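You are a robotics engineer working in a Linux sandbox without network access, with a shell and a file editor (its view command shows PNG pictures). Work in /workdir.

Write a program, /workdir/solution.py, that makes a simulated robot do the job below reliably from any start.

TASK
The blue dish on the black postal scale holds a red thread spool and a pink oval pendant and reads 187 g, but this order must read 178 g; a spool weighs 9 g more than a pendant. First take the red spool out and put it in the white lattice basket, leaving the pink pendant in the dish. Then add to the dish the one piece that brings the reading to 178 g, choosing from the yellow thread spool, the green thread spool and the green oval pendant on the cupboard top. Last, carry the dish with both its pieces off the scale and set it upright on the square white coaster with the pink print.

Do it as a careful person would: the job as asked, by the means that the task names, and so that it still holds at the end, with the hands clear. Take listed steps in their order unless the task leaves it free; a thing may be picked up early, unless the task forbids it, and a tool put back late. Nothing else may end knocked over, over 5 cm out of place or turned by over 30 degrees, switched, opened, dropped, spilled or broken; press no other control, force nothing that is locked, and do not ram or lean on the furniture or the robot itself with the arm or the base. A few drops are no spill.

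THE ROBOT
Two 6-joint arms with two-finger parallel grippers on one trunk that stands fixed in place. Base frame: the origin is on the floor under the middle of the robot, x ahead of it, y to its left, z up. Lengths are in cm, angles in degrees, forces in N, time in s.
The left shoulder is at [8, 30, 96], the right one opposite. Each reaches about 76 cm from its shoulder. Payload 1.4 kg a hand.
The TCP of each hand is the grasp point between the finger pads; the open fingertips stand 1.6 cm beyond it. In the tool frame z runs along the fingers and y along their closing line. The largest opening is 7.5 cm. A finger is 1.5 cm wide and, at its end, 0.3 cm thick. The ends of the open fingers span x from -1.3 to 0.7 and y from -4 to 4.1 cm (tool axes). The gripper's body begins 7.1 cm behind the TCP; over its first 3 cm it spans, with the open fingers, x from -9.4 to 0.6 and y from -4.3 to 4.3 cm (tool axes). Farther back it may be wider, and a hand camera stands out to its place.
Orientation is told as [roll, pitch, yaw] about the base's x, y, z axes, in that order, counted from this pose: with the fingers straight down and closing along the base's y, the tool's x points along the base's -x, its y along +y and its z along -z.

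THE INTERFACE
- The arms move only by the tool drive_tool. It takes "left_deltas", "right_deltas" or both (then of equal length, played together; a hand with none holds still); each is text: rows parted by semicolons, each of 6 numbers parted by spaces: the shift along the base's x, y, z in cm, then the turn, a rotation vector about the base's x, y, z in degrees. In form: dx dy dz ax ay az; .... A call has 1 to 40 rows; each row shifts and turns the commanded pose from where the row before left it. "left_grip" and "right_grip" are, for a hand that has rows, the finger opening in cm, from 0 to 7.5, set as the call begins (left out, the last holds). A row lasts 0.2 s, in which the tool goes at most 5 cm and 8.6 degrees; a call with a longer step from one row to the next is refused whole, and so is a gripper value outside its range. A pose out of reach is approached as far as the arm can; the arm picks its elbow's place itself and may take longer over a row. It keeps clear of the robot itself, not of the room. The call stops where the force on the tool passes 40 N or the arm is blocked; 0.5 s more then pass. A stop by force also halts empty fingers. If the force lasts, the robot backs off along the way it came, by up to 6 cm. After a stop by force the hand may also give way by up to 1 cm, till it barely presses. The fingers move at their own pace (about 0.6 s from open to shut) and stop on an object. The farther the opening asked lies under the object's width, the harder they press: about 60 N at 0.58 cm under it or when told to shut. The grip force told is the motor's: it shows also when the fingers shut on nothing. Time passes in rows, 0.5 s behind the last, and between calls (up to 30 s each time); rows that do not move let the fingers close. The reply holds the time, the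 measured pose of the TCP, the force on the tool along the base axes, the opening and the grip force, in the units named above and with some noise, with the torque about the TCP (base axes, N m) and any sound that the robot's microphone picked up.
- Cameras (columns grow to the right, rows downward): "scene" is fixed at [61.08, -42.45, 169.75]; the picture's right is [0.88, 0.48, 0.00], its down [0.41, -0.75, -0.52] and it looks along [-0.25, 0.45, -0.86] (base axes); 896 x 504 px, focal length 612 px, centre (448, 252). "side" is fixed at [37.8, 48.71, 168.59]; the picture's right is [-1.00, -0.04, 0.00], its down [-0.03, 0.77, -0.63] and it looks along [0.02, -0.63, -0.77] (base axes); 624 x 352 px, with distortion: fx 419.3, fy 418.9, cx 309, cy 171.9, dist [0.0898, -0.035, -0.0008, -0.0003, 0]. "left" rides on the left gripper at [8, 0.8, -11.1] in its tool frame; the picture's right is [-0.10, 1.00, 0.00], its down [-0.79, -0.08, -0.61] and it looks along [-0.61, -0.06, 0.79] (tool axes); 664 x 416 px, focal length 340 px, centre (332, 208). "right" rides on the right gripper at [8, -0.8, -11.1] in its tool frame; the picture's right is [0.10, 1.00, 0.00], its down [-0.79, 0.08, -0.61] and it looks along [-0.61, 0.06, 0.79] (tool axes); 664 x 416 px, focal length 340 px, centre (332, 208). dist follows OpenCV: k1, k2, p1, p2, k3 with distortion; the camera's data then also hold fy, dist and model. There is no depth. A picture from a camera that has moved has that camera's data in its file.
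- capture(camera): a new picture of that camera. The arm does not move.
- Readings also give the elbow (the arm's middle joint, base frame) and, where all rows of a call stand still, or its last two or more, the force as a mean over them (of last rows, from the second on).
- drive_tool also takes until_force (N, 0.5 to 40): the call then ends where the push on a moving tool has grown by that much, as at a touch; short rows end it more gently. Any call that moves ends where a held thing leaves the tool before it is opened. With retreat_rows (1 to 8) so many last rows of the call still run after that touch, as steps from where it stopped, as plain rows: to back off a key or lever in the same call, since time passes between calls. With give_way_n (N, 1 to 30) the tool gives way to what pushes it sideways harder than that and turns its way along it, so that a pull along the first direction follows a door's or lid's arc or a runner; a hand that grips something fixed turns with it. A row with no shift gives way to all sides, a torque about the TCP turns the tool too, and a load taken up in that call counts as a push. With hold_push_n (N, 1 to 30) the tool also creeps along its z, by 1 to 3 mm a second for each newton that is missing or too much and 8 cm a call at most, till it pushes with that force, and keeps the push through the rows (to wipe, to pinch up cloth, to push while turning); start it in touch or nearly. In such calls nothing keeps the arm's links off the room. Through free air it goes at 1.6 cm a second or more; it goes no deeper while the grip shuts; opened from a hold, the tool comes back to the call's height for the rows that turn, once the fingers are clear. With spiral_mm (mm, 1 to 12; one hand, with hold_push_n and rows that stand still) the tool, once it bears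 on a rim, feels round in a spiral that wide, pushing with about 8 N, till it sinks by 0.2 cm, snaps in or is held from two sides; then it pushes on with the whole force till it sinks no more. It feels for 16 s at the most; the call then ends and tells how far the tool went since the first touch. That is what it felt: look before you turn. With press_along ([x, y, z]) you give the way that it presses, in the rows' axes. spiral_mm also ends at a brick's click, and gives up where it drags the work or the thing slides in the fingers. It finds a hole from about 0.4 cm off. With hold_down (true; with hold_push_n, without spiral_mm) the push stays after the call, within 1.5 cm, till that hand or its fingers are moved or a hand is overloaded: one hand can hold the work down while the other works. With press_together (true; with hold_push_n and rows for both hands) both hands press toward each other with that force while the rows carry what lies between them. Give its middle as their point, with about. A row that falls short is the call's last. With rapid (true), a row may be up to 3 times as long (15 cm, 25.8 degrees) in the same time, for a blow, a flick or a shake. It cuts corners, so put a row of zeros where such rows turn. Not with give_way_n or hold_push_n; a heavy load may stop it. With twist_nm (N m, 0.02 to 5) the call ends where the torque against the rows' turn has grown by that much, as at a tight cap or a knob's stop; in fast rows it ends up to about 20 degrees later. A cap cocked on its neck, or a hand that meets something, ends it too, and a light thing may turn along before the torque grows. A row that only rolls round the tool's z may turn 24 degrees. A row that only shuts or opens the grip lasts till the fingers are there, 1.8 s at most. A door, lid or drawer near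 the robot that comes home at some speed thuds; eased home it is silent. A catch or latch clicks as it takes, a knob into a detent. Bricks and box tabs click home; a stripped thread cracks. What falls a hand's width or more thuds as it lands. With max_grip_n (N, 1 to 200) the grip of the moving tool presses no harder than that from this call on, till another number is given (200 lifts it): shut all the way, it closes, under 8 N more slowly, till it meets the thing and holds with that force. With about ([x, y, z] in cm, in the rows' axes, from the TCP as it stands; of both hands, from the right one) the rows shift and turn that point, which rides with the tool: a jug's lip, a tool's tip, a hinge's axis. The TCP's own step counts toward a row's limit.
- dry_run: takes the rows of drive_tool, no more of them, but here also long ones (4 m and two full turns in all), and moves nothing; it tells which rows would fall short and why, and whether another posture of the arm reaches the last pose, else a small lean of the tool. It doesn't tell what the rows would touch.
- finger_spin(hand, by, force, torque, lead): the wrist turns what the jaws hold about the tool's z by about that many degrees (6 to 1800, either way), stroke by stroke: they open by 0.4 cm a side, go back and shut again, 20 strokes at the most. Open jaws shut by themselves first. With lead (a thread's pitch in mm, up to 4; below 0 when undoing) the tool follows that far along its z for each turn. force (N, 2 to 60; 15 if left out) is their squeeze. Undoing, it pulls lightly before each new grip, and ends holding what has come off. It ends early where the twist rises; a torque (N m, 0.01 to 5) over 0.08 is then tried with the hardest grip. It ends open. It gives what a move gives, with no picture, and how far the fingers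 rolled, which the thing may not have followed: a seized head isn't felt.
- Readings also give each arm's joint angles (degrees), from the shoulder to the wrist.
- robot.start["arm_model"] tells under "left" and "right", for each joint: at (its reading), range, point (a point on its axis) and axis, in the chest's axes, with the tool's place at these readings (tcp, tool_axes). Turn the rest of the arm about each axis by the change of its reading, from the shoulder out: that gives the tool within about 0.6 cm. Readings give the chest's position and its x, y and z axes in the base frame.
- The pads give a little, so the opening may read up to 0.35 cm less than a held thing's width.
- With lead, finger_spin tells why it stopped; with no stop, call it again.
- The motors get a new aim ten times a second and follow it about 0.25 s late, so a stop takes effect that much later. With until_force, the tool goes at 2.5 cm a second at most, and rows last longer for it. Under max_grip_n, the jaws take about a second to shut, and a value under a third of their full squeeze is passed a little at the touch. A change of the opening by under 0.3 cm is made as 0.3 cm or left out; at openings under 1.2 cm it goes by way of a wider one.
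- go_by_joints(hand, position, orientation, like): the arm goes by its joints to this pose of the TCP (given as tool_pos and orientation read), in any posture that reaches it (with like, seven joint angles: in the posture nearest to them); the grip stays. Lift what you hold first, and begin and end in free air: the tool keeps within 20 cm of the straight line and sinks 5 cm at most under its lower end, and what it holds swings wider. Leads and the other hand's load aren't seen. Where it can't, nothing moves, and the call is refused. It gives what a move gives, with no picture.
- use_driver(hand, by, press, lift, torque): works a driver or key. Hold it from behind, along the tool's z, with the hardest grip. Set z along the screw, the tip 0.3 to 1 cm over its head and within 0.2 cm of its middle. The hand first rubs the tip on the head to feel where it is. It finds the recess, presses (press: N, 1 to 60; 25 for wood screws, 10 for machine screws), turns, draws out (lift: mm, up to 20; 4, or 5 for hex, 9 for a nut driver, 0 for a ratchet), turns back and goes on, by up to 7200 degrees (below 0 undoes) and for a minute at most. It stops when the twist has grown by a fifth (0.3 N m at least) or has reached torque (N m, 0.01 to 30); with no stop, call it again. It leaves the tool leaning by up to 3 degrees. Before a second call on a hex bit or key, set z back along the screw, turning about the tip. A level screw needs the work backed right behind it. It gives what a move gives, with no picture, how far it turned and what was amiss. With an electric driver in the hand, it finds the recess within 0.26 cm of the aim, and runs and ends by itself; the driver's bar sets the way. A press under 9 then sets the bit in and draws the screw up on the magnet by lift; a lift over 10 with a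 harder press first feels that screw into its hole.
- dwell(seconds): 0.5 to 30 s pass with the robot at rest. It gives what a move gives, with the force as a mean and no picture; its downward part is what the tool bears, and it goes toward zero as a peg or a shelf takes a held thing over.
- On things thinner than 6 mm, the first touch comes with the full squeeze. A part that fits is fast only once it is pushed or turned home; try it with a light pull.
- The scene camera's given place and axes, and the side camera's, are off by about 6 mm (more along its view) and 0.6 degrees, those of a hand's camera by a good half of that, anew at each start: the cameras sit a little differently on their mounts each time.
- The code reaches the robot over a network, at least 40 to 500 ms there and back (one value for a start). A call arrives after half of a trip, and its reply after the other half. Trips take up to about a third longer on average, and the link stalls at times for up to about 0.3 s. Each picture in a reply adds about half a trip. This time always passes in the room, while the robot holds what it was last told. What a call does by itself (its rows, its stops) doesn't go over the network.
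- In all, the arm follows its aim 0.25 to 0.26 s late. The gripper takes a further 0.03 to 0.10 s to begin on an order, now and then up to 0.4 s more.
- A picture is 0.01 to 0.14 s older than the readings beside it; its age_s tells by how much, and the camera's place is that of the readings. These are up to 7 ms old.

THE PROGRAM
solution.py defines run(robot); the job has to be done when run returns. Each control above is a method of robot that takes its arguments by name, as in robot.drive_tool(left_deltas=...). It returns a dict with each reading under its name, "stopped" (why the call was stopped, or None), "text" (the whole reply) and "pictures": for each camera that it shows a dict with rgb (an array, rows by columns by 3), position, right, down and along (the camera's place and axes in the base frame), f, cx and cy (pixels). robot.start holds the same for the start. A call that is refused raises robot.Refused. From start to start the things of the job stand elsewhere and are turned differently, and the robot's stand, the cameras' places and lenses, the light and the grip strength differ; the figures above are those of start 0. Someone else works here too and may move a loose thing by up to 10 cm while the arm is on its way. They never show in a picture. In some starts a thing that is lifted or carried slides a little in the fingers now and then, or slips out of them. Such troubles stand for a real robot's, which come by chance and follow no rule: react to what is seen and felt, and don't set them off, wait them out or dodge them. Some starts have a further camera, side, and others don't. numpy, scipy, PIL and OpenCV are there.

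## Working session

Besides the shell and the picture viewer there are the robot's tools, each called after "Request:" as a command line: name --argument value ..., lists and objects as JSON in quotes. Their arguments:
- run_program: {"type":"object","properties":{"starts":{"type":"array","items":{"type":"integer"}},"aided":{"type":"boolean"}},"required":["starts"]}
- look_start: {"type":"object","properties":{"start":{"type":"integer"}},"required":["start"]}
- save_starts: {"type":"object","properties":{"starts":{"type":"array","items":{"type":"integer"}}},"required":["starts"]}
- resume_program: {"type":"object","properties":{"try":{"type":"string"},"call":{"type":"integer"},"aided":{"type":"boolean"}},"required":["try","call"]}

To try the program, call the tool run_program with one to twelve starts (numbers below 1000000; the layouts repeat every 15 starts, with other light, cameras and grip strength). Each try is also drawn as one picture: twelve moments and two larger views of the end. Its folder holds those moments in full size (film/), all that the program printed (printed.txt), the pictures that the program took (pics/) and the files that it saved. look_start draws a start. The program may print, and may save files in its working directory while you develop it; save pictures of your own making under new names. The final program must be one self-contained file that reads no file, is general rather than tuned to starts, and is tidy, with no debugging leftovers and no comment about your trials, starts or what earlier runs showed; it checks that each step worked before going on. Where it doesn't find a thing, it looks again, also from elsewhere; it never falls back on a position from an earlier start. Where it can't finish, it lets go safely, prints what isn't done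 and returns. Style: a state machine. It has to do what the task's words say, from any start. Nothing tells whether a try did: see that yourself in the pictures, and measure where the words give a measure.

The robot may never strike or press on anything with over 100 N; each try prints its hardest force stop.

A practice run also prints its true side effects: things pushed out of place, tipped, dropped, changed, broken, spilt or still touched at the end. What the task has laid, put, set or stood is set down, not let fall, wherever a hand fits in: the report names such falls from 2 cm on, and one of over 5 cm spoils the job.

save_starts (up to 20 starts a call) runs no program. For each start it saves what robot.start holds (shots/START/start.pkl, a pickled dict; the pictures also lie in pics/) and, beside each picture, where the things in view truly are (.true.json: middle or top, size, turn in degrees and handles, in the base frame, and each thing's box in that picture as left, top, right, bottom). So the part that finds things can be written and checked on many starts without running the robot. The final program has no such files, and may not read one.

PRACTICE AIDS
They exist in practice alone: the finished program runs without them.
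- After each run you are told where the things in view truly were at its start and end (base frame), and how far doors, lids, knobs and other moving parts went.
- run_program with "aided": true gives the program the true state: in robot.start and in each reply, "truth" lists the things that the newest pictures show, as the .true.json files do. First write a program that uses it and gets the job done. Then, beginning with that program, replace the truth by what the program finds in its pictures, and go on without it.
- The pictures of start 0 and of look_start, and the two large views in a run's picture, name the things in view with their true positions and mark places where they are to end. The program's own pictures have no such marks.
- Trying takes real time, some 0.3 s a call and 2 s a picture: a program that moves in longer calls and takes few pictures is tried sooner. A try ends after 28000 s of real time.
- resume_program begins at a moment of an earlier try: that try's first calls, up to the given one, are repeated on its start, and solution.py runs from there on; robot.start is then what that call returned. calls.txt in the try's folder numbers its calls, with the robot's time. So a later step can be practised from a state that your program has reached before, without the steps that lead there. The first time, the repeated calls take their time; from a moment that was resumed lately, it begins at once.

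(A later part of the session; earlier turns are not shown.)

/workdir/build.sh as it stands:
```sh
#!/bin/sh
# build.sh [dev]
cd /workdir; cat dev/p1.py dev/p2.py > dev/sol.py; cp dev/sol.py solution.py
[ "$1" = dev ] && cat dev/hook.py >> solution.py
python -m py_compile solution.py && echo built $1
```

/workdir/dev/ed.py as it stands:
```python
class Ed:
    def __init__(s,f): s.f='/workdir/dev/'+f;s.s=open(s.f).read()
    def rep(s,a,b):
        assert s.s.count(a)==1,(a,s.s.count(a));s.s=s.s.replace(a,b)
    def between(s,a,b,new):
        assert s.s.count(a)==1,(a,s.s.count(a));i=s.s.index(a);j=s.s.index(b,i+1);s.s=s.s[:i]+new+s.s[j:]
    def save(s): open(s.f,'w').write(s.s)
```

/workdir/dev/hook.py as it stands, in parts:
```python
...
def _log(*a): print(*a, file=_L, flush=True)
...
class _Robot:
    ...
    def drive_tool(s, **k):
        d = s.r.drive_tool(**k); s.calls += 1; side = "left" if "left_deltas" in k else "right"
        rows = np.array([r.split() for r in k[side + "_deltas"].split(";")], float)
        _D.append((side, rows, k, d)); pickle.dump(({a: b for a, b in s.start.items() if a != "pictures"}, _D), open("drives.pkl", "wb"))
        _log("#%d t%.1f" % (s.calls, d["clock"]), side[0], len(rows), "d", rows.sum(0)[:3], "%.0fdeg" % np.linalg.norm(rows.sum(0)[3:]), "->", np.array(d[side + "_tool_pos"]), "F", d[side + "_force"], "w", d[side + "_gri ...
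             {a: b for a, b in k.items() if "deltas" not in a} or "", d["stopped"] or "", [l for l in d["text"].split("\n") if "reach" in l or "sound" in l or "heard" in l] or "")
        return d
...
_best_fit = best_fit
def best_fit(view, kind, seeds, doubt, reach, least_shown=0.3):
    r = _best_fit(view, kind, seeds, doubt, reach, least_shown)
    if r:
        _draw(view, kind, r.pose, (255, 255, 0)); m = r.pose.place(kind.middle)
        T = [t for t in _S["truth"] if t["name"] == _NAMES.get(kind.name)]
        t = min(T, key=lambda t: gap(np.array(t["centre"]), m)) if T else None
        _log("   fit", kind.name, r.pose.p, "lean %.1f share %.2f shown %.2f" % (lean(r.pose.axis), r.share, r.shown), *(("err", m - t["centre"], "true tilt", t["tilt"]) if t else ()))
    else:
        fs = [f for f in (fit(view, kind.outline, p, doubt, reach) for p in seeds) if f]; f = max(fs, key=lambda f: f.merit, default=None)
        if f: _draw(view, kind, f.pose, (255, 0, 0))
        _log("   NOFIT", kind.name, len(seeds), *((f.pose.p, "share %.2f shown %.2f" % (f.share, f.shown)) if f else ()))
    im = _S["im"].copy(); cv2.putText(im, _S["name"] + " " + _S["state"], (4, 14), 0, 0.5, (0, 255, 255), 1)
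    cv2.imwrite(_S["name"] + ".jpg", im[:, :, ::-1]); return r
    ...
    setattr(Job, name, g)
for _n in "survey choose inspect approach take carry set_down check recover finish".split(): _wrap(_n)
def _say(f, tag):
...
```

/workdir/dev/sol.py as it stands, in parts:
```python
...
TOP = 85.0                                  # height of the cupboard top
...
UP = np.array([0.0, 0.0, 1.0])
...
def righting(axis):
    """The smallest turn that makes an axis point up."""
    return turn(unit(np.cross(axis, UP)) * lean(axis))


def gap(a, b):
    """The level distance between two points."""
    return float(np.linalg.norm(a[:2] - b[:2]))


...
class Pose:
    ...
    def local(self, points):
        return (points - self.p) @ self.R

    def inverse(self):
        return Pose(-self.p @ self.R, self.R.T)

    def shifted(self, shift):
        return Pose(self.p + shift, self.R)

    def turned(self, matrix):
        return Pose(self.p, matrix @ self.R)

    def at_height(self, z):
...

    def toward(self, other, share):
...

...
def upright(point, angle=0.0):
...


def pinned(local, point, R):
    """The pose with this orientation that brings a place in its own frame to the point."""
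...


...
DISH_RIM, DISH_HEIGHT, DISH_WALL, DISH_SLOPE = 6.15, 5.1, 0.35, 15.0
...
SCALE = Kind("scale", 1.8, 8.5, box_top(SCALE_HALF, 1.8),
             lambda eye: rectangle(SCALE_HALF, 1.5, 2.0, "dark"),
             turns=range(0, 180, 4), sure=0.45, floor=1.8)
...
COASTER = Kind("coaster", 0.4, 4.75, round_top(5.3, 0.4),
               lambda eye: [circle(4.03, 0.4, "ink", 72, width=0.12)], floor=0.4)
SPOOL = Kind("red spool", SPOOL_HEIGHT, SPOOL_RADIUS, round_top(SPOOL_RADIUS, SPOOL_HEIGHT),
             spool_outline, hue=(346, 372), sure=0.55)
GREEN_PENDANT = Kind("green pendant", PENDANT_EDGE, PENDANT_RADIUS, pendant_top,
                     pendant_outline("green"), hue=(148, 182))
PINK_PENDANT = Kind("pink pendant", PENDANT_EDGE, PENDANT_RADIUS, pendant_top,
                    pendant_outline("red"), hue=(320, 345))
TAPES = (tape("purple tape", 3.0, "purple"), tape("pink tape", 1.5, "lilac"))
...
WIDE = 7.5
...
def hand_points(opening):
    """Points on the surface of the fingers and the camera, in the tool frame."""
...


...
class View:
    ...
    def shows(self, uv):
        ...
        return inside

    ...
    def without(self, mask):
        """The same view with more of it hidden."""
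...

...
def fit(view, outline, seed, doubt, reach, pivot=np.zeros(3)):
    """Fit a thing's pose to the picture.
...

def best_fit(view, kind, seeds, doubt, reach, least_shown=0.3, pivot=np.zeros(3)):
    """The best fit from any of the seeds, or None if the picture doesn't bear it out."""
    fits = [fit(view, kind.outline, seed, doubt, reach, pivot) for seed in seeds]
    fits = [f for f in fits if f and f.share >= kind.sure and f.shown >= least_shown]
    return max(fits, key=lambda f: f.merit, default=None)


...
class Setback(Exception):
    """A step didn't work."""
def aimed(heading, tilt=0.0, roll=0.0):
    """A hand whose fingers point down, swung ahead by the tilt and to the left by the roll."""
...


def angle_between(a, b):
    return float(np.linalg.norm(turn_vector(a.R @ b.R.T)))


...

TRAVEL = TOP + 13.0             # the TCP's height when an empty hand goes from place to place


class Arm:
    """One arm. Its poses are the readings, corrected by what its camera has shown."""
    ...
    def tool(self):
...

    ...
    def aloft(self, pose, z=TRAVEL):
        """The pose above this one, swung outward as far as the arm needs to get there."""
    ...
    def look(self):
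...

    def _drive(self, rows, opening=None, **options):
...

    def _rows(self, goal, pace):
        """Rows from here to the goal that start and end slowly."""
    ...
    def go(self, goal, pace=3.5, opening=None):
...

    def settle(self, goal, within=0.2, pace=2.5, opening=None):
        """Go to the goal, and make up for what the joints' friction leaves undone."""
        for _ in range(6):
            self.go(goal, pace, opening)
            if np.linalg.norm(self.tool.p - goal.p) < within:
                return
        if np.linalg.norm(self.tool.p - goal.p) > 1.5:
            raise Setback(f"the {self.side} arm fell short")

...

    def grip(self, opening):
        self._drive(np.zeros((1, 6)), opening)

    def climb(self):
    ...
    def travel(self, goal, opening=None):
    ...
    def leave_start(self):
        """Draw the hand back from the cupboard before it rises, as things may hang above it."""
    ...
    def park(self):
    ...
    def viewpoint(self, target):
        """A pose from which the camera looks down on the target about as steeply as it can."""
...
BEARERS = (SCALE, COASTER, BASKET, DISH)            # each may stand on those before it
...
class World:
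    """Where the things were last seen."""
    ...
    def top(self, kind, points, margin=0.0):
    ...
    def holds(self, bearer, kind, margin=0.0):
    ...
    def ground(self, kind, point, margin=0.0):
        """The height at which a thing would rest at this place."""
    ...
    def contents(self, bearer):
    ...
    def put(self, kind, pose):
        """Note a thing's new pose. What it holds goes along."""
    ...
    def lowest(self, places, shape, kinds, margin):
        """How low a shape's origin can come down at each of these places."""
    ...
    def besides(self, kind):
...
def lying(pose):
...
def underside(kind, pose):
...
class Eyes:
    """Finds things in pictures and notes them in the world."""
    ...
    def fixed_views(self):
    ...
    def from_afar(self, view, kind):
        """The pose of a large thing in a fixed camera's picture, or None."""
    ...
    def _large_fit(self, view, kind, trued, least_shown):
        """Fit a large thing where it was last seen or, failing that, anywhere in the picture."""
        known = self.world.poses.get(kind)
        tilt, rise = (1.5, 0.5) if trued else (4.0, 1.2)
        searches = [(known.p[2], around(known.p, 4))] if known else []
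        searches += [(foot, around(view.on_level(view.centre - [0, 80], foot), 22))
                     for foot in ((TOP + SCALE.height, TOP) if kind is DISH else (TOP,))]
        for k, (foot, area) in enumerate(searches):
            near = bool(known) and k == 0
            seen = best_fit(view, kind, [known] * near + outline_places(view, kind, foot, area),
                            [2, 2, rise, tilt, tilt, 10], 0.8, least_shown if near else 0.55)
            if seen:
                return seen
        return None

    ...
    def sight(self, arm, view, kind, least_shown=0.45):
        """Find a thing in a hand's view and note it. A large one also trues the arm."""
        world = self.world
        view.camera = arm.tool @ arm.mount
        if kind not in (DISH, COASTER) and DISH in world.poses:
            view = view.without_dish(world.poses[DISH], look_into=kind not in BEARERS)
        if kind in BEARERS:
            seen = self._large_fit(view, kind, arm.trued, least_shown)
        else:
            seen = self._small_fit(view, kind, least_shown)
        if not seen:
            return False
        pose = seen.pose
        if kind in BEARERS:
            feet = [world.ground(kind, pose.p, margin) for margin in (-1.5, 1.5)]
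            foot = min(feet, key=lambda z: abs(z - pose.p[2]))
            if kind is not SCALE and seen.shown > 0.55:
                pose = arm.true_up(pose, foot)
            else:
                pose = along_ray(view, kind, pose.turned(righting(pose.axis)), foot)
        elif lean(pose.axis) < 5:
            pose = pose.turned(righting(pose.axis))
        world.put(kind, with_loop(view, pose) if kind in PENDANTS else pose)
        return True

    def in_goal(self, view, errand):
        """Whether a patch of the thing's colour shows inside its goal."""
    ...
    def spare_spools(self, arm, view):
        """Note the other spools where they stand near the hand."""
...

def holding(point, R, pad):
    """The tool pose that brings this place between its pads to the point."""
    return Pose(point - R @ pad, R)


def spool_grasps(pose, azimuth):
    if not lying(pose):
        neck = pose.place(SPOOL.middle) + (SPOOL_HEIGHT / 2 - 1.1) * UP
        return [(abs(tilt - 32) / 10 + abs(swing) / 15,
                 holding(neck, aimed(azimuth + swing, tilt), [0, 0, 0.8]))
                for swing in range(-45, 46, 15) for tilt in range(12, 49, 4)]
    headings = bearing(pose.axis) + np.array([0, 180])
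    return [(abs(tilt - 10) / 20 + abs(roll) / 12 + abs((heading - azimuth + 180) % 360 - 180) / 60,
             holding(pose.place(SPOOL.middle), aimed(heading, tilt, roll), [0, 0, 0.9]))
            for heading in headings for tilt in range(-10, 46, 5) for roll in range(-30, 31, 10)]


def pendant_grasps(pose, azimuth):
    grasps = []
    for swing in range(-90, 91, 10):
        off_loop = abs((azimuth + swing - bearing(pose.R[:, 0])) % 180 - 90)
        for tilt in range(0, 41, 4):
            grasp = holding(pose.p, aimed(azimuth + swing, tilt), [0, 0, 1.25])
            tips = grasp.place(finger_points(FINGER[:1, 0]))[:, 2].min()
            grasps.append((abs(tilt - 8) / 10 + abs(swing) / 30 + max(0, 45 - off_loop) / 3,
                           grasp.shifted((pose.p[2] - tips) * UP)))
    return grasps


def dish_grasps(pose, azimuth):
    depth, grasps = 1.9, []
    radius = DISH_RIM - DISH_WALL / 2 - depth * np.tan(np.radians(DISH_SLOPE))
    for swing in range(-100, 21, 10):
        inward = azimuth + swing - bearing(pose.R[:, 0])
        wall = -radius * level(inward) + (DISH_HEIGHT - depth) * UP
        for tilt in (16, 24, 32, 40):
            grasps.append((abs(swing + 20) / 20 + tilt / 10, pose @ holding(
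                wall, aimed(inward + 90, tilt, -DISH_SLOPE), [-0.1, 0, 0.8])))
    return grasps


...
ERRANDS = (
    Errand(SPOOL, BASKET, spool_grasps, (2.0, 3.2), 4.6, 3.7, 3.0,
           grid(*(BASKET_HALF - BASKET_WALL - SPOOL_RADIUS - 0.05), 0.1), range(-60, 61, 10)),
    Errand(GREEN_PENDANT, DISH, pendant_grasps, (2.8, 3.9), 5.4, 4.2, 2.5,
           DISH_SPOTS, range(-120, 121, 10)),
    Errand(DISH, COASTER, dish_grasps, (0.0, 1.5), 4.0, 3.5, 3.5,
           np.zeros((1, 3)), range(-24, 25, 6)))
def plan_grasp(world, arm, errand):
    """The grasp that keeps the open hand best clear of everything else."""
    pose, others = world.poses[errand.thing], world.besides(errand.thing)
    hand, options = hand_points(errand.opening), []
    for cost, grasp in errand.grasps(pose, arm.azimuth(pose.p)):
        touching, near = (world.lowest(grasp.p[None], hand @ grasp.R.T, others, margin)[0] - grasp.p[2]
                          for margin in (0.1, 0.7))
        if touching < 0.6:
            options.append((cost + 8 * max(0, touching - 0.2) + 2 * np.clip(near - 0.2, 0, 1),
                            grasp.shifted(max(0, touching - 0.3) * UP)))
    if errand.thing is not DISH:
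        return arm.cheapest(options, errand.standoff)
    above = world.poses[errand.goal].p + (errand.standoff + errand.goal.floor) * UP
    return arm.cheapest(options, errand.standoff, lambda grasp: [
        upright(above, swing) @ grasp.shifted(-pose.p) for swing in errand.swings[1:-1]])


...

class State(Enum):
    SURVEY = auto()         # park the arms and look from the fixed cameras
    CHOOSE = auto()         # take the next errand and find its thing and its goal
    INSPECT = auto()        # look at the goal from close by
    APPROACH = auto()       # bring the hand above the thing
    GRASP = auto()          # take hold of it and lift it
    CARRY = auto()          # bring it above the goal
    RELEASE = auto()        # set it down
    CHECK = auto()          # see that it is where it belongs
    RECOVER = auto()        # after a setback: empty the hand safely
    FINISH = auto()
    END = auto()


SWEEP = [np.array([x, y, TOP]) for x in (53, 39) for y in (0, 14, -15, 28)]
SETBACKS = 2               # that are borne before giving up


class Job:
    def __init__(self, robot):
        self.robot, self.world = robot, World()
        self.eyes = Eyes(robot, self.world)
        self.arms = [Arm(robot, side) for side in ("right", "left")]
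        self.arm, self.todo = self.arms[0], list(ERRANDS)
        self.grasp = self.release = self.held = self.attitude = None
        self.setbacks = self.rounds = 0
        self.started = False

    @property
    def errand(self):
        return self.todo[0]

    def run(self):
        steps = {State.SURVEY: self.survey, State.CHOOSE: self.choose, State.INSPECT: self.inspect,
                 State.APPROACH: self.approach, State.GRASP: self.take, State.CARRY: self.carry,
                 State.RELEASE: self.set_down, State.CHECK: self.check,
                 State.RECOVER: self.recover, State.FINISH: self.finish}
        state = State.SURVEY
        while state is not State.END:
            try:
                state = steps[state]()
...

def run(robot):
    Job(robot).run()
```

```bash
cd /workdir && python - <<'E'
import sys;sys.path.insert(0,'dev')
from ed import Ed
e=Ed('p2.py')
e.between('    def settle(self, goal','    def grip(self','''    def settle(self, goal, pace=2.5):
        """Go to the goal, and make up for what the joints' friction leaves undone."""
        for _ in range(4):
            self.go(goal, pace)
            if np.linalg.norm(self.tool.p - goal.p) < 0.6:
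                return
        if np.linalg.norm(self.tool.p - goal.p) > 1.5:
            raise Setback(f"the {self.side} arm fell short")

    def lower(self, start, goal, finest=0.4):
        """Come down this line in steps, each of which makes up for the drift of the last.

        It ends early where the hand or its load comes to rest on something.
        """
        stalls, wound = 0, np.zeros(6)
        while stalls < 2 and self.tool.p[2] > goal.p[2] + finest / 2:
            z = self.tool.p[2]
            step = np.clip((z - goal.p[2]) / 2, finest, 3.0)
            share = np.interp(z - step, [goal.p[2], start.p[2] + 1e-6], [1.0, 0.0])
            rows = self._rows(start.toward(goal, share).at_height(z - step), 1.0)
            stopped = self._drive(rows, until_force=TOUCH)
            if stopped and "force" not in stopped:
                raise Setback(f"the {self.side} arm was stopped: {stopped}")
            stalls = stalls + 1 if self.tool.p[2] > z - step / 4 else 0
            wound = wound + rows.sum(axis=0) if stalls and not stopped else np.zeros(6)
        if wound.any():
            self._drive([-wound / 3] * 2)

''')
e.rep('''TRAVEL = TOP + 13.0             # the TCP's height when an empty hand goes from place to place
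''','''TRAVEL = TOP + 13.0             # the TCP's height when an empty hand goes from place to place
TOUCH = 20.0                    # N, well beyond the joints' friction
''')
e.rep('''def angle_between(a, b):''','''def above(tool, rise):
    """The tool raised in the plane of its pads."""
    way = UP - tool.R[:, 1] * tool.R[2, 1]
    return tool.shifted(rise * way / way[2])


def angle_between(a, b):''')
e.rep('''        for k, (foot, area) in enumerate(searches):
''','''        for k, (foot, area) in enumerate(searches[:1] if kind is SCALE else searches):
''')
e.rep('''        if kind not in (DISH, COASTER) and DISH in world.poses:''','''        if kind is not DISH and DISH in world.poses:''')
e.between('def holding(point','def spool_grasps','')
e.rep('holding(neck, aimed(azimuth + swing, tilt), [0, 0, 0.8])','pinned([0, 0, 0.8], neck, aimed(azimuth + swing, tilt))')
e.rep('holding(pose.place(SPOOL.middle), aimed(heading, tilt, roll), [0, 0, 0.9])','pinned([0, 0, 0.9], pose.place(SPOOL.middle), aimed(heading, tilt, roll))')
e.rep('holding(pose.p, aimed(azimuth + swing, tilt), [0, 0, 1.25])','pinned([0, 0, 1.25], pose.p, aimed(azimuth + swing, tilt))')
e.rep('''pose @ holding(
                wall, aimed(inward + 90, tilt, -DISH_SLOPE), [-0.1, 0, 0.8])))''','''
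                           pose @ pinned(PAD, wall, aimed(inward + 90, tilt, -DISH_SLOPE))))''')
e.rep('''(abs(swing + 20) / 20 + tilt / 10, 
''','''(abs(swing + 20) / 20 + tilt / 10,
''')
e.rep('''def spool_grasps(''','''PAD = np.array([-0.1, 0.0, 0.8])            # the middle between the pads, in the tool frame


def spool_grasps(''')
e.rep("pinned([0, 0, 0.8], neck","pinned(PAD, neck")
e.rep("pinned([0, 0, 0.9], pose.place(SPOOL.middle)","pinned(PAD, pose.place(SPOOL.middle)")
e.rep("(0.0, 1.5), 4.0, 3.5, 3.5","(0.15, 1.5), 4.0, 3.5, 3.5")
e.rep('''    above = world.poses[errand.goal].p + (errand.standoff + errand.goal.floor) * UP
''','''    hover = world.poses[errand.goal].p + (errand.standoff + errand.goal.floor) * UP
''')
e.rep("upright(above, swing)","upright(hover, swing)")
i=e.s.index('class State(Enum)')
e.s=e.s[:i]+'''class State(Enum):
    SURVEY = auto()         # park the arms and look from the fixed cameras
    CHOOSE = auto()         # take the next errand and the arm for it
    CHECK = auto()          # look at its goal from close by: is the thing there?
    SEARCH = auto()         # find the thing
    APPROACH = auto()       # bring the hand above it
    GRASP = auto()          # take hold of it and lift it
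    CARRY = auto()          # bring it above the goal
    RELEASE = auto()        # set it down
    RECOVER = auto()        # after a setback: empty the hand safely
    FINISH = auto()
    END = auto()


SWEEP = [np.array([x, y, TOP]) for x in (53, 39) for y in (0, 14, -15, 28)]
SETBACKS = 4               # that are borne before giving up


class Job:
    def __init__(self, robot):
        self.robot, self.world = robot, World()
        self.eyes = Eyes(robot, self.world)
        self.arms = [Arm(robot, side) for side in ("right", "left")]
        self.arm, self.todo = self.arms[0], list(ERRANDS)
        self.grasp = self.release = self.held = self.attitude = None
        self.setbacks = self.rounds = 0
        self.started = self.placed = False

    @property
    def errand(self):
        return self.todo[0]

    def run(self):
        steps = {State.SURVEY: self.survey, State.CHOOSE: self.choose, State.CHECK: self.check,
                 State.SEARCH: self.search, State.APPROACH: self.approach, State.GRASP: self.take,
                 State.CARRY: self.carry, State.RELEASE: self.set_down,
                 State.RECOVER: self.recover, State.FINISH: self.finish}
        state = State.SURVEY
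        while state is not State.END:
            try:
                state = steps[state]()
            except (Setback, self.robot.Refused) as setback:
                print(f"{state.name}: {setback}")
                self.setbacks += 1
                state = State.RECOVER if self.setbacks < SETBACKS + 3 else State.END
        for errand in self.todo:
            print(f"Not done: {errand}.")

    # -- looking

    def use_arm_for(self, *points):
        self.arm = min(self.arms, key=lambda arm: sum(gap(arm.base, p) ** 2 for p in points))
        for arm in self.arms:
            if arm is not self.arm:
                arm.park()

    def see(self, kind, view=None):
        """Whether the hand's camera finds this thing. What it stands in is noted first."""
        view = view or self.arm.look()
        for bearer in (DISH, BASKET) if kind not in BEARERS else ():
            if self.world.holds(bearer, kind):
                self.eyes.sight(self.arm, view, bearer)
        return self.eyes.sight(self.arm, view, kind)

    def look_at(self, point):
        self.arm.travel(self.arm.viewpoint(point), opening=WIDE)
        return self.arm.look()

    def find(self, kind):
        """Look at each place where the thing may be, then all over the top."""
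        known = [self.world.poses[kind]] if kind in self.world.poses else []
        places = [pose.p + kind.middle for pose in known + self.eyes.hints.get(kind, [])] + SWEEP
        for k, place in enumerate(places):
            if all(gap(place, tried) > 3 for tried in places[:k]):
                self.use_arm_for(place)
                try:
                    view = self.look_at(place)
                except Setback:
                    continue
                if self.see(kind, view):
                    return
        raise Setback(f"the {kind.name} wasn't found")

    def again(self, state):
        """Repeat a step because a thing has moved, but not for ever."""
        self.rounds += 1
        if self.rounds > 6:
            raise Setback(f"the hand doesn't come into line for {self.errand}")
        return state

    def holding(self):
        low, high = self.errand.width
        return self.held is not None and low <= self.arm.opening <= high

    def see_held(self, view):
        """Note how the thing sits in the fingers, and return the view without it."""
        arm, thing = self.arm, self.errand.thing
        if not self.holding():
            raise Setback(f"the {thing.name} isn't in the fingers")
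        doubts = ((0.2, 4, 0.8), (0.6, 10, 1.5)) if thing is DISH else ((0.03, 0.5, 0.15), (0.5, 8, 0.8))
        for shift, tilt, reach in doubts:
            seen = best_fit(view, thing, [arm.tool @ self.held], [shift] * 3 + [tilt] * 3, reach,
                            least_shown=0.2, pivot=self.held.local(PAD))
            if seen:
                self.held = arm.tool.inverse() @ seen.pose
                break
        self.world.put(thing, arm.tool @ self.held)
        return view.without(view.shape((arm.tool @ self.held).place(thing.hull)))

    def see_goal(self, least_shown):
        """Look at the held thing and past it. Tells whether the goal shows."""
        view, goal = self.see_held(self.arm.look()), self.errand.goal
        if not self.eyes.sight(self.arm, view, goal, least_shown):
            return False
        for kind in self.world.contents(goal):
            if kind is not self.errand.thing:
                self.eyes.sight(self.arm, view, kind, least_shown=0.6)
        return True

    # -- the states

    def survey(self):
        for arm in self.arms:
            if self.started:
                arm.park()
            else:
                arm.leave_start()
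        self.started = True
        self.eyes.survey()
        return State.CHOOSE

    def choose(self):
        if not self.todo:
            return State.FINISH
        world, thing, goal = self.world, self.errand.thing, self.errand.goal
        self.rounds = 0
        for kind in (DISH, goal):
            if kind not in world.poses:
                self.find(kind)
        if thing not in world.poses and not self.setbacks:
            for hint in [world.poses[DISH]] if thing is SPOOL else self.eyes.hints[thing][:1]:
                world.put(thing, upright([*hint.p[:2], world.ground(thing, hint.p)]))
        self.use_arm_for(*(world.poses[kind].p for kind in (thing, goal) if kind in world.poses))
        return State.CHECK

    def check(self):
        errand, world = self.errand, self.world
        shown = DISH if errand.thing is DISH and world.holds(COASTER, DISH) else errand.goal
        for _ in range(2):
            place = world.poses[shown].p + shown.middle
            view = self.look_at(place)
            if not self.see(shown, view):
                del world.poses[shown]
                raise Setback(f"the {shown.name} isn't where it was")
            if gap(place, world.poses[shown].p) < 3:
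                break
        if errand.thing is DISH:
            done = gap(world.poses[DISH].p, world.poses[COASTER].p) < 1.2
        else:
            done = self.eyes.in_goal(view, errand)
        placed, self.placed = self.placed, False
        if done:
            self.todo.pop(0)
            return State.CHOOSE
        if placed:
            raise Setback(f"{errand} doesn't show")
        for kind in {BASKET: TAPES, DISH: (PINK_PENDANT,)}.get(errand.goal, ()):
            world.poses.pop(kind, None)
            self.eyes.sight(self.arm, view, kind)
        self.eyes.spare_spools(self.arm, view)
        return State.APPROACH if errand.thing in world.poses else State.SEARCH

    def search(self):
        self.find(self.errand.thing)
        return State.CHOOSE

    def approach(self):
        arm, errand, world = self.arm, self.errand, self.world
        planned = plan_grasp(world, arm, errand)
        arm.travel(arm.aloft(planned), opening=errand.opening)
        view = arm.look()
        if errand.thing is GREEN_PENDANT and world.holds(SCALE, errand.thing, 6.0):
            self.eyes.sight(arm, view, SCALE)
        if not self.see(errand.thing, view):
            raise Setback(f"the {errand.thing.name} isn't where it was")
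        self.eyes.spare_spools(arm, view)
        self.grasp = plan_grasp(world, arm, errand)
        if gap(self.grasp.p, planned.p) > 3 or angle_between(self.grasp, planned) > 30:
            return self.again(State.APPROACH)
        arm.go(arm.aloft(above(self.grasp, errand.standoff)))
        return State.GRASP

    def take(self):
        arm, errand, world = self.arm, self.errand, self.world
        thing = errand.thing
        for last in (False, True):
            hover = above(self.grasp, errand.standoff)
            if last:
                arm.lower(hover, self.grasp)
            else:
                arm.lower(arm.aloft(hover), hover, finest=1.0)
            before = world.poses[thing].place(thing.middle)
            seen = self.see(thing)
            self.grasp = self.grasp.shifted(world.poses[thing].place(thing.middle) - before)
            off = self.grasp.local(arm.tool.p if last else above(arm.tool, -errand.standoff).p)
            if not seen or (abs(off) > ([0.5, 0.6, 0.6] if last else 2.0)).any():
                arm.go(above(arm.tool, errand.standoff + 1), pace=1.5)
                return self.again(State.APPROACH)
        pose = world.poses[thing]
        self.attitude = pose.R if lying(pose) else righting(pose.axis) @ pose.R
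        self.held = arm.tool.shifted(-off[1] * self.grasp.R[:, 1]).inverse() @ pose
        arm.grip(0.0)
        self.grasp = arm.tool
        arm.go(arm.tool.shifted(errand.standoff * UP), pace=1.0)
        self.see_held(arm.look())
        return State.CARRY

    def entry(self):
        """Poses on the way down: clear of the goal's wall at its rim, then above the spot."""
        goal, resting = self.world.poses[self.errand.goal], self.release @ self.held
        depth = max(goal.p[2] + self.errand.goal.height - underside(self.errand.thing, resting), 3.0)
        inward = (goal.p - resting.p) * [1, 1, 0]
        inward *= min(1.0, 1.0 / (np.linalg.norm(inward) + 1e-6))
        return self.release.shifted(depth * UP + inward), self.release.shifted((depth - 1.7) * UP)

    def plan_release(self):
        self.release = plan_release(self.world, self.arm, self.errand, self.held, self.attitude)

    def carry_to(self, end):
        """Carry the held thing to above this pose, just high enough to clear all on the way."""
        arm, thing = self.arm, self.errand.thing
        begin = arm.tool.turned(righting((arm.tool @ self.held).axis)) if thing is DISH else arm.tool
        shape = np.vstack([self.held.place(thing.hull), hand_points(arm.opening)])
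        z = 1.5 + max(self.world.lowest(pose.p[None], shape @ pose.R.T, self.world.besides(thing), 1.5)[0]
                      for pose in (begin.toward(end, share) for share in np.linspace(0, 1, 16)))
        z, pace = max(z, end.p[2]), 1.5 if thing is DISH else 2.5
        for pose in (begin, end):
            arm.settle(pose.at_height(max(z, pose.p[2])) if thing is DISH else arm.aloft(pose, z), pace)

    def carry(self):
        self.plan_release()
        planned = self.release
        self.carry_to(self.entry()[0])
        if not self.see_goal(least_shown=0.25):
            goal = self.errand.goal
            places = (self.eyes.from_afar(view, goal) for view in self.eyes.fixed_views())
            pose = next((pose for pose in places if pose), None)
            if pose and gap(pose.p, self.world.poses[goal].p) > 3:
                self.world.put(goal, pose)
                return self.again(State.CARRY)
            if goal is not COASTER:
                raise Setback(f"the {goal.name} doesn't show past the hand")
        self.plan_release()
        if gap(self.release.p, planned.p) > 3 or angle_between(self.release, planned) > 30:
            return self.again(State.CARRY)
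        return State.RELEASE

    def set_down(self):
        arm, errand, world = self.arm, self.errand, self.world
        rim = self.entry()[0]
        arm.go(rim.at_height(arm.tool.p[2]), pace=1.5)
        arm.lower(rim, rim, finest=1.0)
        before = world.poses[errand.goal].p
        self.see_goal(least_shown=0.4)
        if gap(world.poses[errand.goal].p, before) > 1.5:
            return self.again(State.CARRY)
        self.plan_release()
        rim, inside = self.entry()
        if angle_between(rim, arm.tool) > 4 or gap(rim.p, arm.tool.p) > 0.7:
            arm.go(rim.at_height(arm.tool.p[2]), pace=1.5)
        arm.lower(rim, inside, finest=0.8)
        arm.lower(inside, self.release)
        self.let_go()
        self.placed = True
        return State.CHECK

    def let_go(self):
        arm, errand = self.arm, self.errand
        self.world.put(errand.thing, arm.tool @ self.held)
        arm.grip(errand.release)
        self.held = None
        arm.go(above(arm.tool, errand.standoff + 1), pace=1.0)
        arm.climb()

    def recover(self):
        if self.todo:
            if self.holding():
                self.carry_to(self.grasp)
                self.arm.lower(self.grasp, self.grasp)
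                self.let_go()
            self.held, self.placed = None, False
            if self.errand.thing is not DISH:
                self.world.poses.pop(self.errand.thing, None)
        return State.SURVEY if self.setbacks < SETBACKS else State.FINISH

    def finish(self):
        for arm in self.arms:
            arm.park()
        return State.END


def run(robot):
    Job(robot).run()
'''
e.save()
h=Ed('hook.py')
h.rep('''def best_fit(view, kind, seeds, doubt, reach, least_shown=0.3):
    r = _best_fit(view, kind, seeds, doubt, reach, least_shown)''','''def best_fit(view, kind, seeds, doubt, reach, least_shown=0.3, pivot=np.zeros(3)):
    r = _best_fit(view, kind, seeds, doubt, reach, least_shown, pivot)''')
h.rep("fit(view, kind.outline, p, doubt, reach)","fit(view, kind.outline, p, doubt, reach, pivot)")
h.rep('"survey choose inspect approach','"survey choose search approach')
h.rep('''_D.append((side, rows, k, d)); pickle.dump(({a: b for a, b in s.start.items() if a != "pictures"}, _D), open("drives.pkl", "wb"))''','''_S["last"] = d''')
h.rep('''def run(robot):''','''_lower = Arm.lower
def _lower2(self, start, goal, finest=0.4):
    _lower(self, start, goal, finest); _log("   lowered, off", self.tool.p - goal.p, "%.1fdeg" % angle_between(self.tool, goal))
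Arm.lower = _lower2
def run(robot):''')
h.save()
E
./build.sh dev; python -m pyflakes dev/sol.py 2>&1 | head
```

```text
built dev
python3.13: No module named pyflakes
```

Request:
run_program --starts '[0,1,2,3]' --aided true

```text
start 0: the program ran to its end; ended at 187 s after 156 calls; force stops 0; side effects: none; picture: runs/006_start0/film.png
truly, at the start (base frame, cm): thread spool middle [52.2, -2.8, 89.3], turned -94.0 degrees; white basket middle [47.0, -21.0, 88.0], turned -90.0 degrees; green resin pendant middle [39.7, 12.0, 85.4], turned 100.0 degrees; blue bead dish middle [52.6, -1.0, 89.3], turned -90.0 degrees; pink inked coaster middle [60.9, 17.8, 85.2], turned -80.0 degrees; thread spool middle [41.0, 23.0, 87.1], turned -90.0 degrees; pink paper tape middle [47.8, -23.5, 86.0], turned -141.0 degrees; thread spool middle [59.0, 31.0, 87.1], turned -90.0 degrees; purple paper tape middle [45.8, -17.7, 86.8], turned -141.0 degrees; postal scale tare button middle [42.2, -6.5, 86.9], slid to -0.0 (shut 0.0, open 0.2); postal scale middle [50.8, -1.0, 85.9], turned -90.0 degrees; pink resin pendant middle [54.1, -0.7, 87.6], turned -87.0 degrees; sponge middle [65.0, -25.0, 86.6]; desk lamp middle [58.9, -39.0, 107.8], turned -90.0 degrees; tags drawer middle [76.2, 31.0, 87.4], slid to 0.0 (shut 0.0, open 11.0); charms drawer middle [76.2, 31.0, 94.3], slid to 0.0 (shut 0.0, open 11.0)
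truly, at the end (base frame, cm): thread spool middle [49.5, -19.8, 87.4], turned -124.0 degrees; white basket middle [47.2, -21.0, 88.0], turned -90.0 degrees; green resin pendant middle [59.7, 19.1, 86.5], turned 106.0 degrees; blue bead dish middle [60.9, 17.9, 87.9], turned -89.0 degrees; pink inked coaster middle [60.9, 17.8, 85.2], turned -80.0 degrees; thread spool middle [41.0, 23.0, 87.1], turned -90.0 degrees; purple paper tape middle [45.8, -17.7, 86.8], turned -142.0 degrees; pink paper tape middle [48.0, -23.5, 86.0], turned -141.0 degrees; postal scale tare button middle [42.2, -6.5, 86.9], slid to -0.0 (shut 0.0, open 0.2); thread spool middle [59.0, 31.0, 87.1], turned -90.0 degrees; postal scale middle [50.8, -1.0, 85.9], turned -90.0 degrees; desk lamp middle [58.9, -39.0, 107.8], turned -90.0 degrees; sponge middle [65.0, -25.0, 86.6]; pink resin pendant middle [62.5, 18.3, 86.1], turned -83.0 degrees; resin lamp start key middle [61.8, 61.0, 94.0], slid to -0.0 (shut 0.0, open 0.2); desk lamp switch middle [66.1, -43.7, 87.2], slid to -0.0 (shut 0.0, open 0.2)
truly, parts that move: postal scale tare button slides from 0 (shut) to 2 (open) mm: -0 at the start, -0 to -0 on the way, -0 at the end; tags drawer slides from 0 (shut) to 110 (open) mm: 0 at the start, 0 to 0 on the way, 0 at the end; charms drawer slides from 0 (shut) to 110 (open) mm: 0 at the start, 0 to 0 on the way, 0 at the end; erasers drawer slides from 0 (shut) to 110 (open) mm: 0 at the start, 0 to 0 on the way, 0 at the end; tape drawer slides from 0 (shut) to 110 (open) mm: 0 at the start, 0 to 0 on the way, 0 at the end; resin lamp start key slides from 0 (shut) to 2 (open) mm: -0 at the start, -0 to -0 on the way, -0 at the end; desk lamp switch slides from 0 (shut) to 2 (open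) mm: -0 at the start, -0 to -0 on the way, -0 at the end; glue remover spray trigger turns from 0 (shut) to 20 (open) degrees: -0 at the start, -0 to -0 on the way, -0 at the end
GRASP: the green pendant isn't in the fingers

start 1: the program ran to its end; ended at 282 s after 203 calls; force stops 0; side effects: none; picture: runs/006_start1/film.png
truly, at the start (base frame, cm): thread spool middle [57.2, -2.8, 89.3], turned -94.0 degrees; white basket middle [52.0, -21.0, 88.0], turned -90.0 degrees; green resin pendant middle [47.6, 13.5, 85.4], turned -34.0 degrees; blue bead dish middle [57.6, -1.0, 89.3], turned -90.0 degrees; pink inked coaster middle [65.6, 15.4, 85.2], turned -85.0 degrees; thread spool middle [46.0, 23.0, 87.1], turned -90.0 degrees; pink paper tape middle [52.8, -23.5, 86.0], turned -141.0 degrees; purple paper tape middle [50.8, -17.7, 86.8], turned -141.0 degrees; thread spool middle [64.0, 31.0, 87.1], turned -90.0 degrees; postal scale tare button middle [47.2, -6.5, 86.9], slid to -0.0 (shut 0.0, open 0.2); sponge middle [70.0, -25.0, 86.6]; desk lamp middle [63.9, -39.0, 107.8], turned -90.0 degrees; postal scale middle [55.8, -1.0, 85.9], turned -90.0 degrees; desk lamp switch middle [71.1, -43.7, 87.2], slid to -0.0 (shut 0.0, open 0.2); pink resin pendant middle [59.1, -0.7, 87.6], turned -87.0 degrees; tags drawer middle [81.2, 31.0, 87.4], slid to 0.0 (shut 0.0, open 11.0)
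truly, at the end (base frame, cm): thread spool middle [55.0, -19.5, 87.4], turned -120.0 degrees; white basket middle [52.4, -20.9, 88.0], turned -91.0 degrees; green resin pendant middle [55.2, -3.7, 87.6], turned -24.0 degrees; blue bead dish middle [55.7, -2.2, 89.3], turned -91.0 degrees; pink inked coaster middle [65.6, 15.4, 85.2], turned -85.0 degrees; thread spool middle [46.0, 23.0, 87.1], turned -90.0 degrees; purple paper tape middle [51.0, -17.7, 86.8], turned -142.0 degrees; pink paper tape middle [53.2, -23.4, 86.0], turned -142.0 degrees; postal scale tare button middle [47.2, -6.5, 86.9], slid to -0.0 (shut 0.0, open 0.2); postal scale middle [55.8, -1.0, 85.9], turned -90.0 degrees; thread spool middle [64.0, 31.0, 87.1], turned -90.0 degrees; pink resin pendant middle [57.1, -1.7, 87.6], turned -87.0 degrees; desk lamp middle [63.9, -39.0, 107.8], turned -90.0 degrees; sponge middle [70.0, -25.0, 86.6]
truly, parts that move: postal scale tare button slides from 0 (shut) to 2 (open) mm: -0 at the start, -0 to -0 on the way, -0 at the end; desk lamp switch slides from 0 (shut) to 2 (open) mm: -0 at the start, -0 to -0 on the way, -0 at the end; tags drawer slides from 0 (shut) to 110 (open) mm: 0 at the start, 0 to 0 on the way, 0 at the end; charms drawer slides from 0 (shut) to 110 (open) mm: 0 at the start, 0 to 0 on the way, 0 at the end; middle craft cupboard door turns from 0 (shut) to 108 (open) degrees: 0 at the start, 0 to 0 on the way, 0 at the end; erasers drawer slides from 0 (shut) to 110 (open) mm: 0 at the start, 0 to 0 on the way, 0 at the end; tape drawer slides from 0 (shut) to 110 (open) mm: 0 at the start, 0 to 0 on the way, 0 at the end; clips drawer slides from 0 (shut) to 110 (open) mm: 0 at the start, 0 to 0 on the way, 0 at the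 end
APPROACH: the red spool isn't where it was
APPROACH: the red spool isn't where it was
CARRY: the left arm doesn't reach there
CARRY: the left arm doesn't reach there
Not done: the dish on the coaster.

start 2: the program ran to its end; ended at 192 s after 120 calls; force stops 0; side effects: none; picture: runs/006_start2/film.png
truly, at the start (base frame, cm): thread spool middle [52.2, 2.2, 89.3], turned -94.0 degrees; white basket middle [47.0, -16.0, 88.0], turned -90.0 degrees; green resin pendant middle [38.3, 19.4, 85.4], turned 48.0 degrees; blue bead dish middle [52.6, 4.0, 89.3], turned -90.0 degrees; pink inked coaster middle [53.4, 22.1, 85.2], turned 61.0 degrees; thread spool middle [41.0, 28.0, 87.1], turned -90.0 degrees; pink paper tape middle [47.8, -18.5, 86.0], turned -141.0 degrees; purple paper tape middle [45.8, -12.7, 86.8], turned -141.0 degrees; thread spool middle [59.0, 36.0, 87.1], turned -90.0 degrees; desk lamp middle [58.9, -34.0, 107.8], turned -90.0 degrees; sponge middle [65.0, -20.0, 86.6]; desk lamp switch middle [66.1, -38.7, 87.2], slid to -0.0 (shut 0.0, open 0.2); postal scale middle [50.8, 4.0, 85.9], turned -90.0 degrees; postal scale tare button middle [42.2, -1.5, 86.9], slid to -0.0 (shut 0.0, open 0.2); pink resin pendant middle [54.1, 4.3, 87.6], turned -87.0 degrees; erasers drawer middle [76.2, 25.7, 87.4], slid to 0.0 (shut 0.0, open 11.0)
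truly, at the end (base frame, cm): thread spool middle [49.0, -14.9, 87.4], turned -133.0 degrees; white basket middle [47.0, -16.0, 88.0], turned -90.0 degrees; green resin pendant middle [53.4, 22.3, 86.7], turned 12.0 degrees; blue bead dish middle [53.5, 22.3, 87.9], turned -90.0 degrees; pink inked coaster middle [53.4, 22.1, 85.2], turned 60.0 degrees; thread spool middle [41.0, 28.0, 87.1], turned -90.0 degrees; pink paper tape middle [47.8, -18.5, 86.0], turned -141.0 degrees; purple paper tape middle [45.7, -12.7, 86.8], turned -141.0 degrees; postal scale tare button middle [42.2, -1.5, 86.9], slid to -0.0 (shut 0.0, open 0.2); pink resin pendant middle [55.0, 22.6, 86.1], turned -87.0 degrees; thread spool middle [59.0, 36.0, 87.1], turned -90.0 degrees; desk lamp middle [58.9, -34.0, 107.8], turned -90.0 degrees; sponge middle [65.0, -20.0, 86.6]; postal scale middle [50.8, 4.0, 85.9], turned -90.0 degrees; desk lamp switch middle [66.1, -38.7, 87.2], slid to -0.0 (shut 0.0, open 0.2)
truly, parts that move: desk lamp switch slides from 0 (shut) to 2 (open) mm: -0 at the start, -0 to -0 on the way, -0 at the end; postal scale tare button slides from 0 (shut) to 2 (open) mm: -0 at the start, -0 to -0 on the way, -0 at the end; erasers drawer slides from 0 (shut) to 110 (open) mm: 0 at the start, 0 to 0 on the way, 0 at the end; tags drawer slides from 0 (shut) to 110 (open) mm: 0 at the start, 0 to 0 on the way, 0 at the end; tape drawer slides from 0 (shut) to 110 (open) mm: 0 at the start, 0 to 0 on the way, 0 at the end; charms drawer slides from 0 (shut) to 110 (open) mm: 0 at the start, 0 to 0 on the way, 0 at the end; glue remover spray trigger turns from 0 (shut) to 20 (open) degrees: -0 at the start, -0 to -0 on the way, -0 at the end

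start 3: the program ran to its end; ended at 178 s after 119 calls; force stops 0; side effects: none; picture: runs/006_start3/film.png
truly, at the start (base frame, cm): thread spool middle [57.2, -7.8, 89.3], turned -94.0 degrees; white basket middle [52.0, -26.0, 88.0], turned -90.0 degrees; green resin pendant middle [44.4, 8.8, 85.4], turned -55.0 degrees; blue bead dish middle [57.6, -6.0, 89.3], turned -90.0 degrees; pink inked coaster middle [62.3, 14.4, 85.2], turned 161.0 degrees; purple paper tape middle [50.8, -22.7, 86.8], turned -141.0 degrees; pink paper tape middle [52.8, -28.5, 86.0], turned -141.0 degrees; thread spool middle [46.0, 18.0, 87.1], turned -90.0 degrees; postal scale tare button middle [47.2, -11.5, 86.9], slid to -0.0 (shut 0.0, open 0.2); thread spool middle [64.0, 26.0, 87.1], turned -90.0 degrees; postal scale middle [55.8, -6.0, 85.9], turned -90.0 degrees; sponge middle [70.0, -30.0, 86.6]; pink resin pendant middle [59.1, -5.7, 87.6], turned -87.0 degrees; desk lamp middle [63.9, -44.0, 107.8], turned -90.0 degrees; desk lamp switch middle [71.1, -48.7, 87.2], slid to -0.0 (shut 0.0, open 0.2); resin lamp start key middle [66.8, 56.0, 94.0], slid to -0.0 (shut 0.0, open 0.2)
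truly, at the end (base frame, cm): thread spool middle [54.1, -24.9, 87.4], turned -115.0 degrees; white basket middle [52.0, -26.0, 88.0], turned -90.0 degrees; green resin pendant middle [61.8, 12.6, 86.1], turned -36.0 degrees; blue bead dish middle [62.3, 14.3, 87.9], turned -94.0 degrees; pink inked coaster middle [62.3, 14.4, 85.2], turned 161.0 degrees; purple paper tape middle [50.6, -22.7, 86.8], turned -141.0 degrees; postal scale tare button middle [47.2, -11.5, 86.9], slid to -0.0 (shut 0.0, open 0.2); pink paper tape middle [52.8, -28.5, 86.0], turned -141.0 degrees; thread spool middle [46.0, 18.0, 87.1], turned -90.0 degrees; postal scale middle [55.8, -6.0, 85.9], turned -90.0 degrees; thread spool middle [64.0, 26.0, 87.1], turned -90.0 degrees; sponge middle [70.0, -30.0, 86.6]
truly, parts that move: postal scale tare button slides from 0 (shut) to 2 (open) mm: -0 at the start, -0 to -0 on the way, -0 at the end; desk lamp switch slides from 0 (shut) to 2 (open) mm: -0 at the start, -0 to -0 on the way, -0 at the end; resin lamp start key slides from 0 (shut) to 2 (open) mm: -0 at the start, -0 to -0 on the way, -0 at the end; tags drawer slides from 0 (shut) to 110 (open) mm: 0 at the start, 0 to 0 on the way, 0 at the end; middle craft cupboard door turns from 0 (shut) to 108 (open) degrees: 0 at the start, 0 to 0 on the way, 0 at the end; thread drawer slides from 0 (shut) to 110 (open) mm: 0 at the start, 0 to 0 on the way, 0 at the end; charms drawer slides from 0 (shut) to 110 (open) mm: 0 at the start, 0 to 0 on the way, 0 at the end; clips drawer slides from 0 (shut) to 110 (open) mm: 0 at the start, 0 to 0 on the way, 0 at the end
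```

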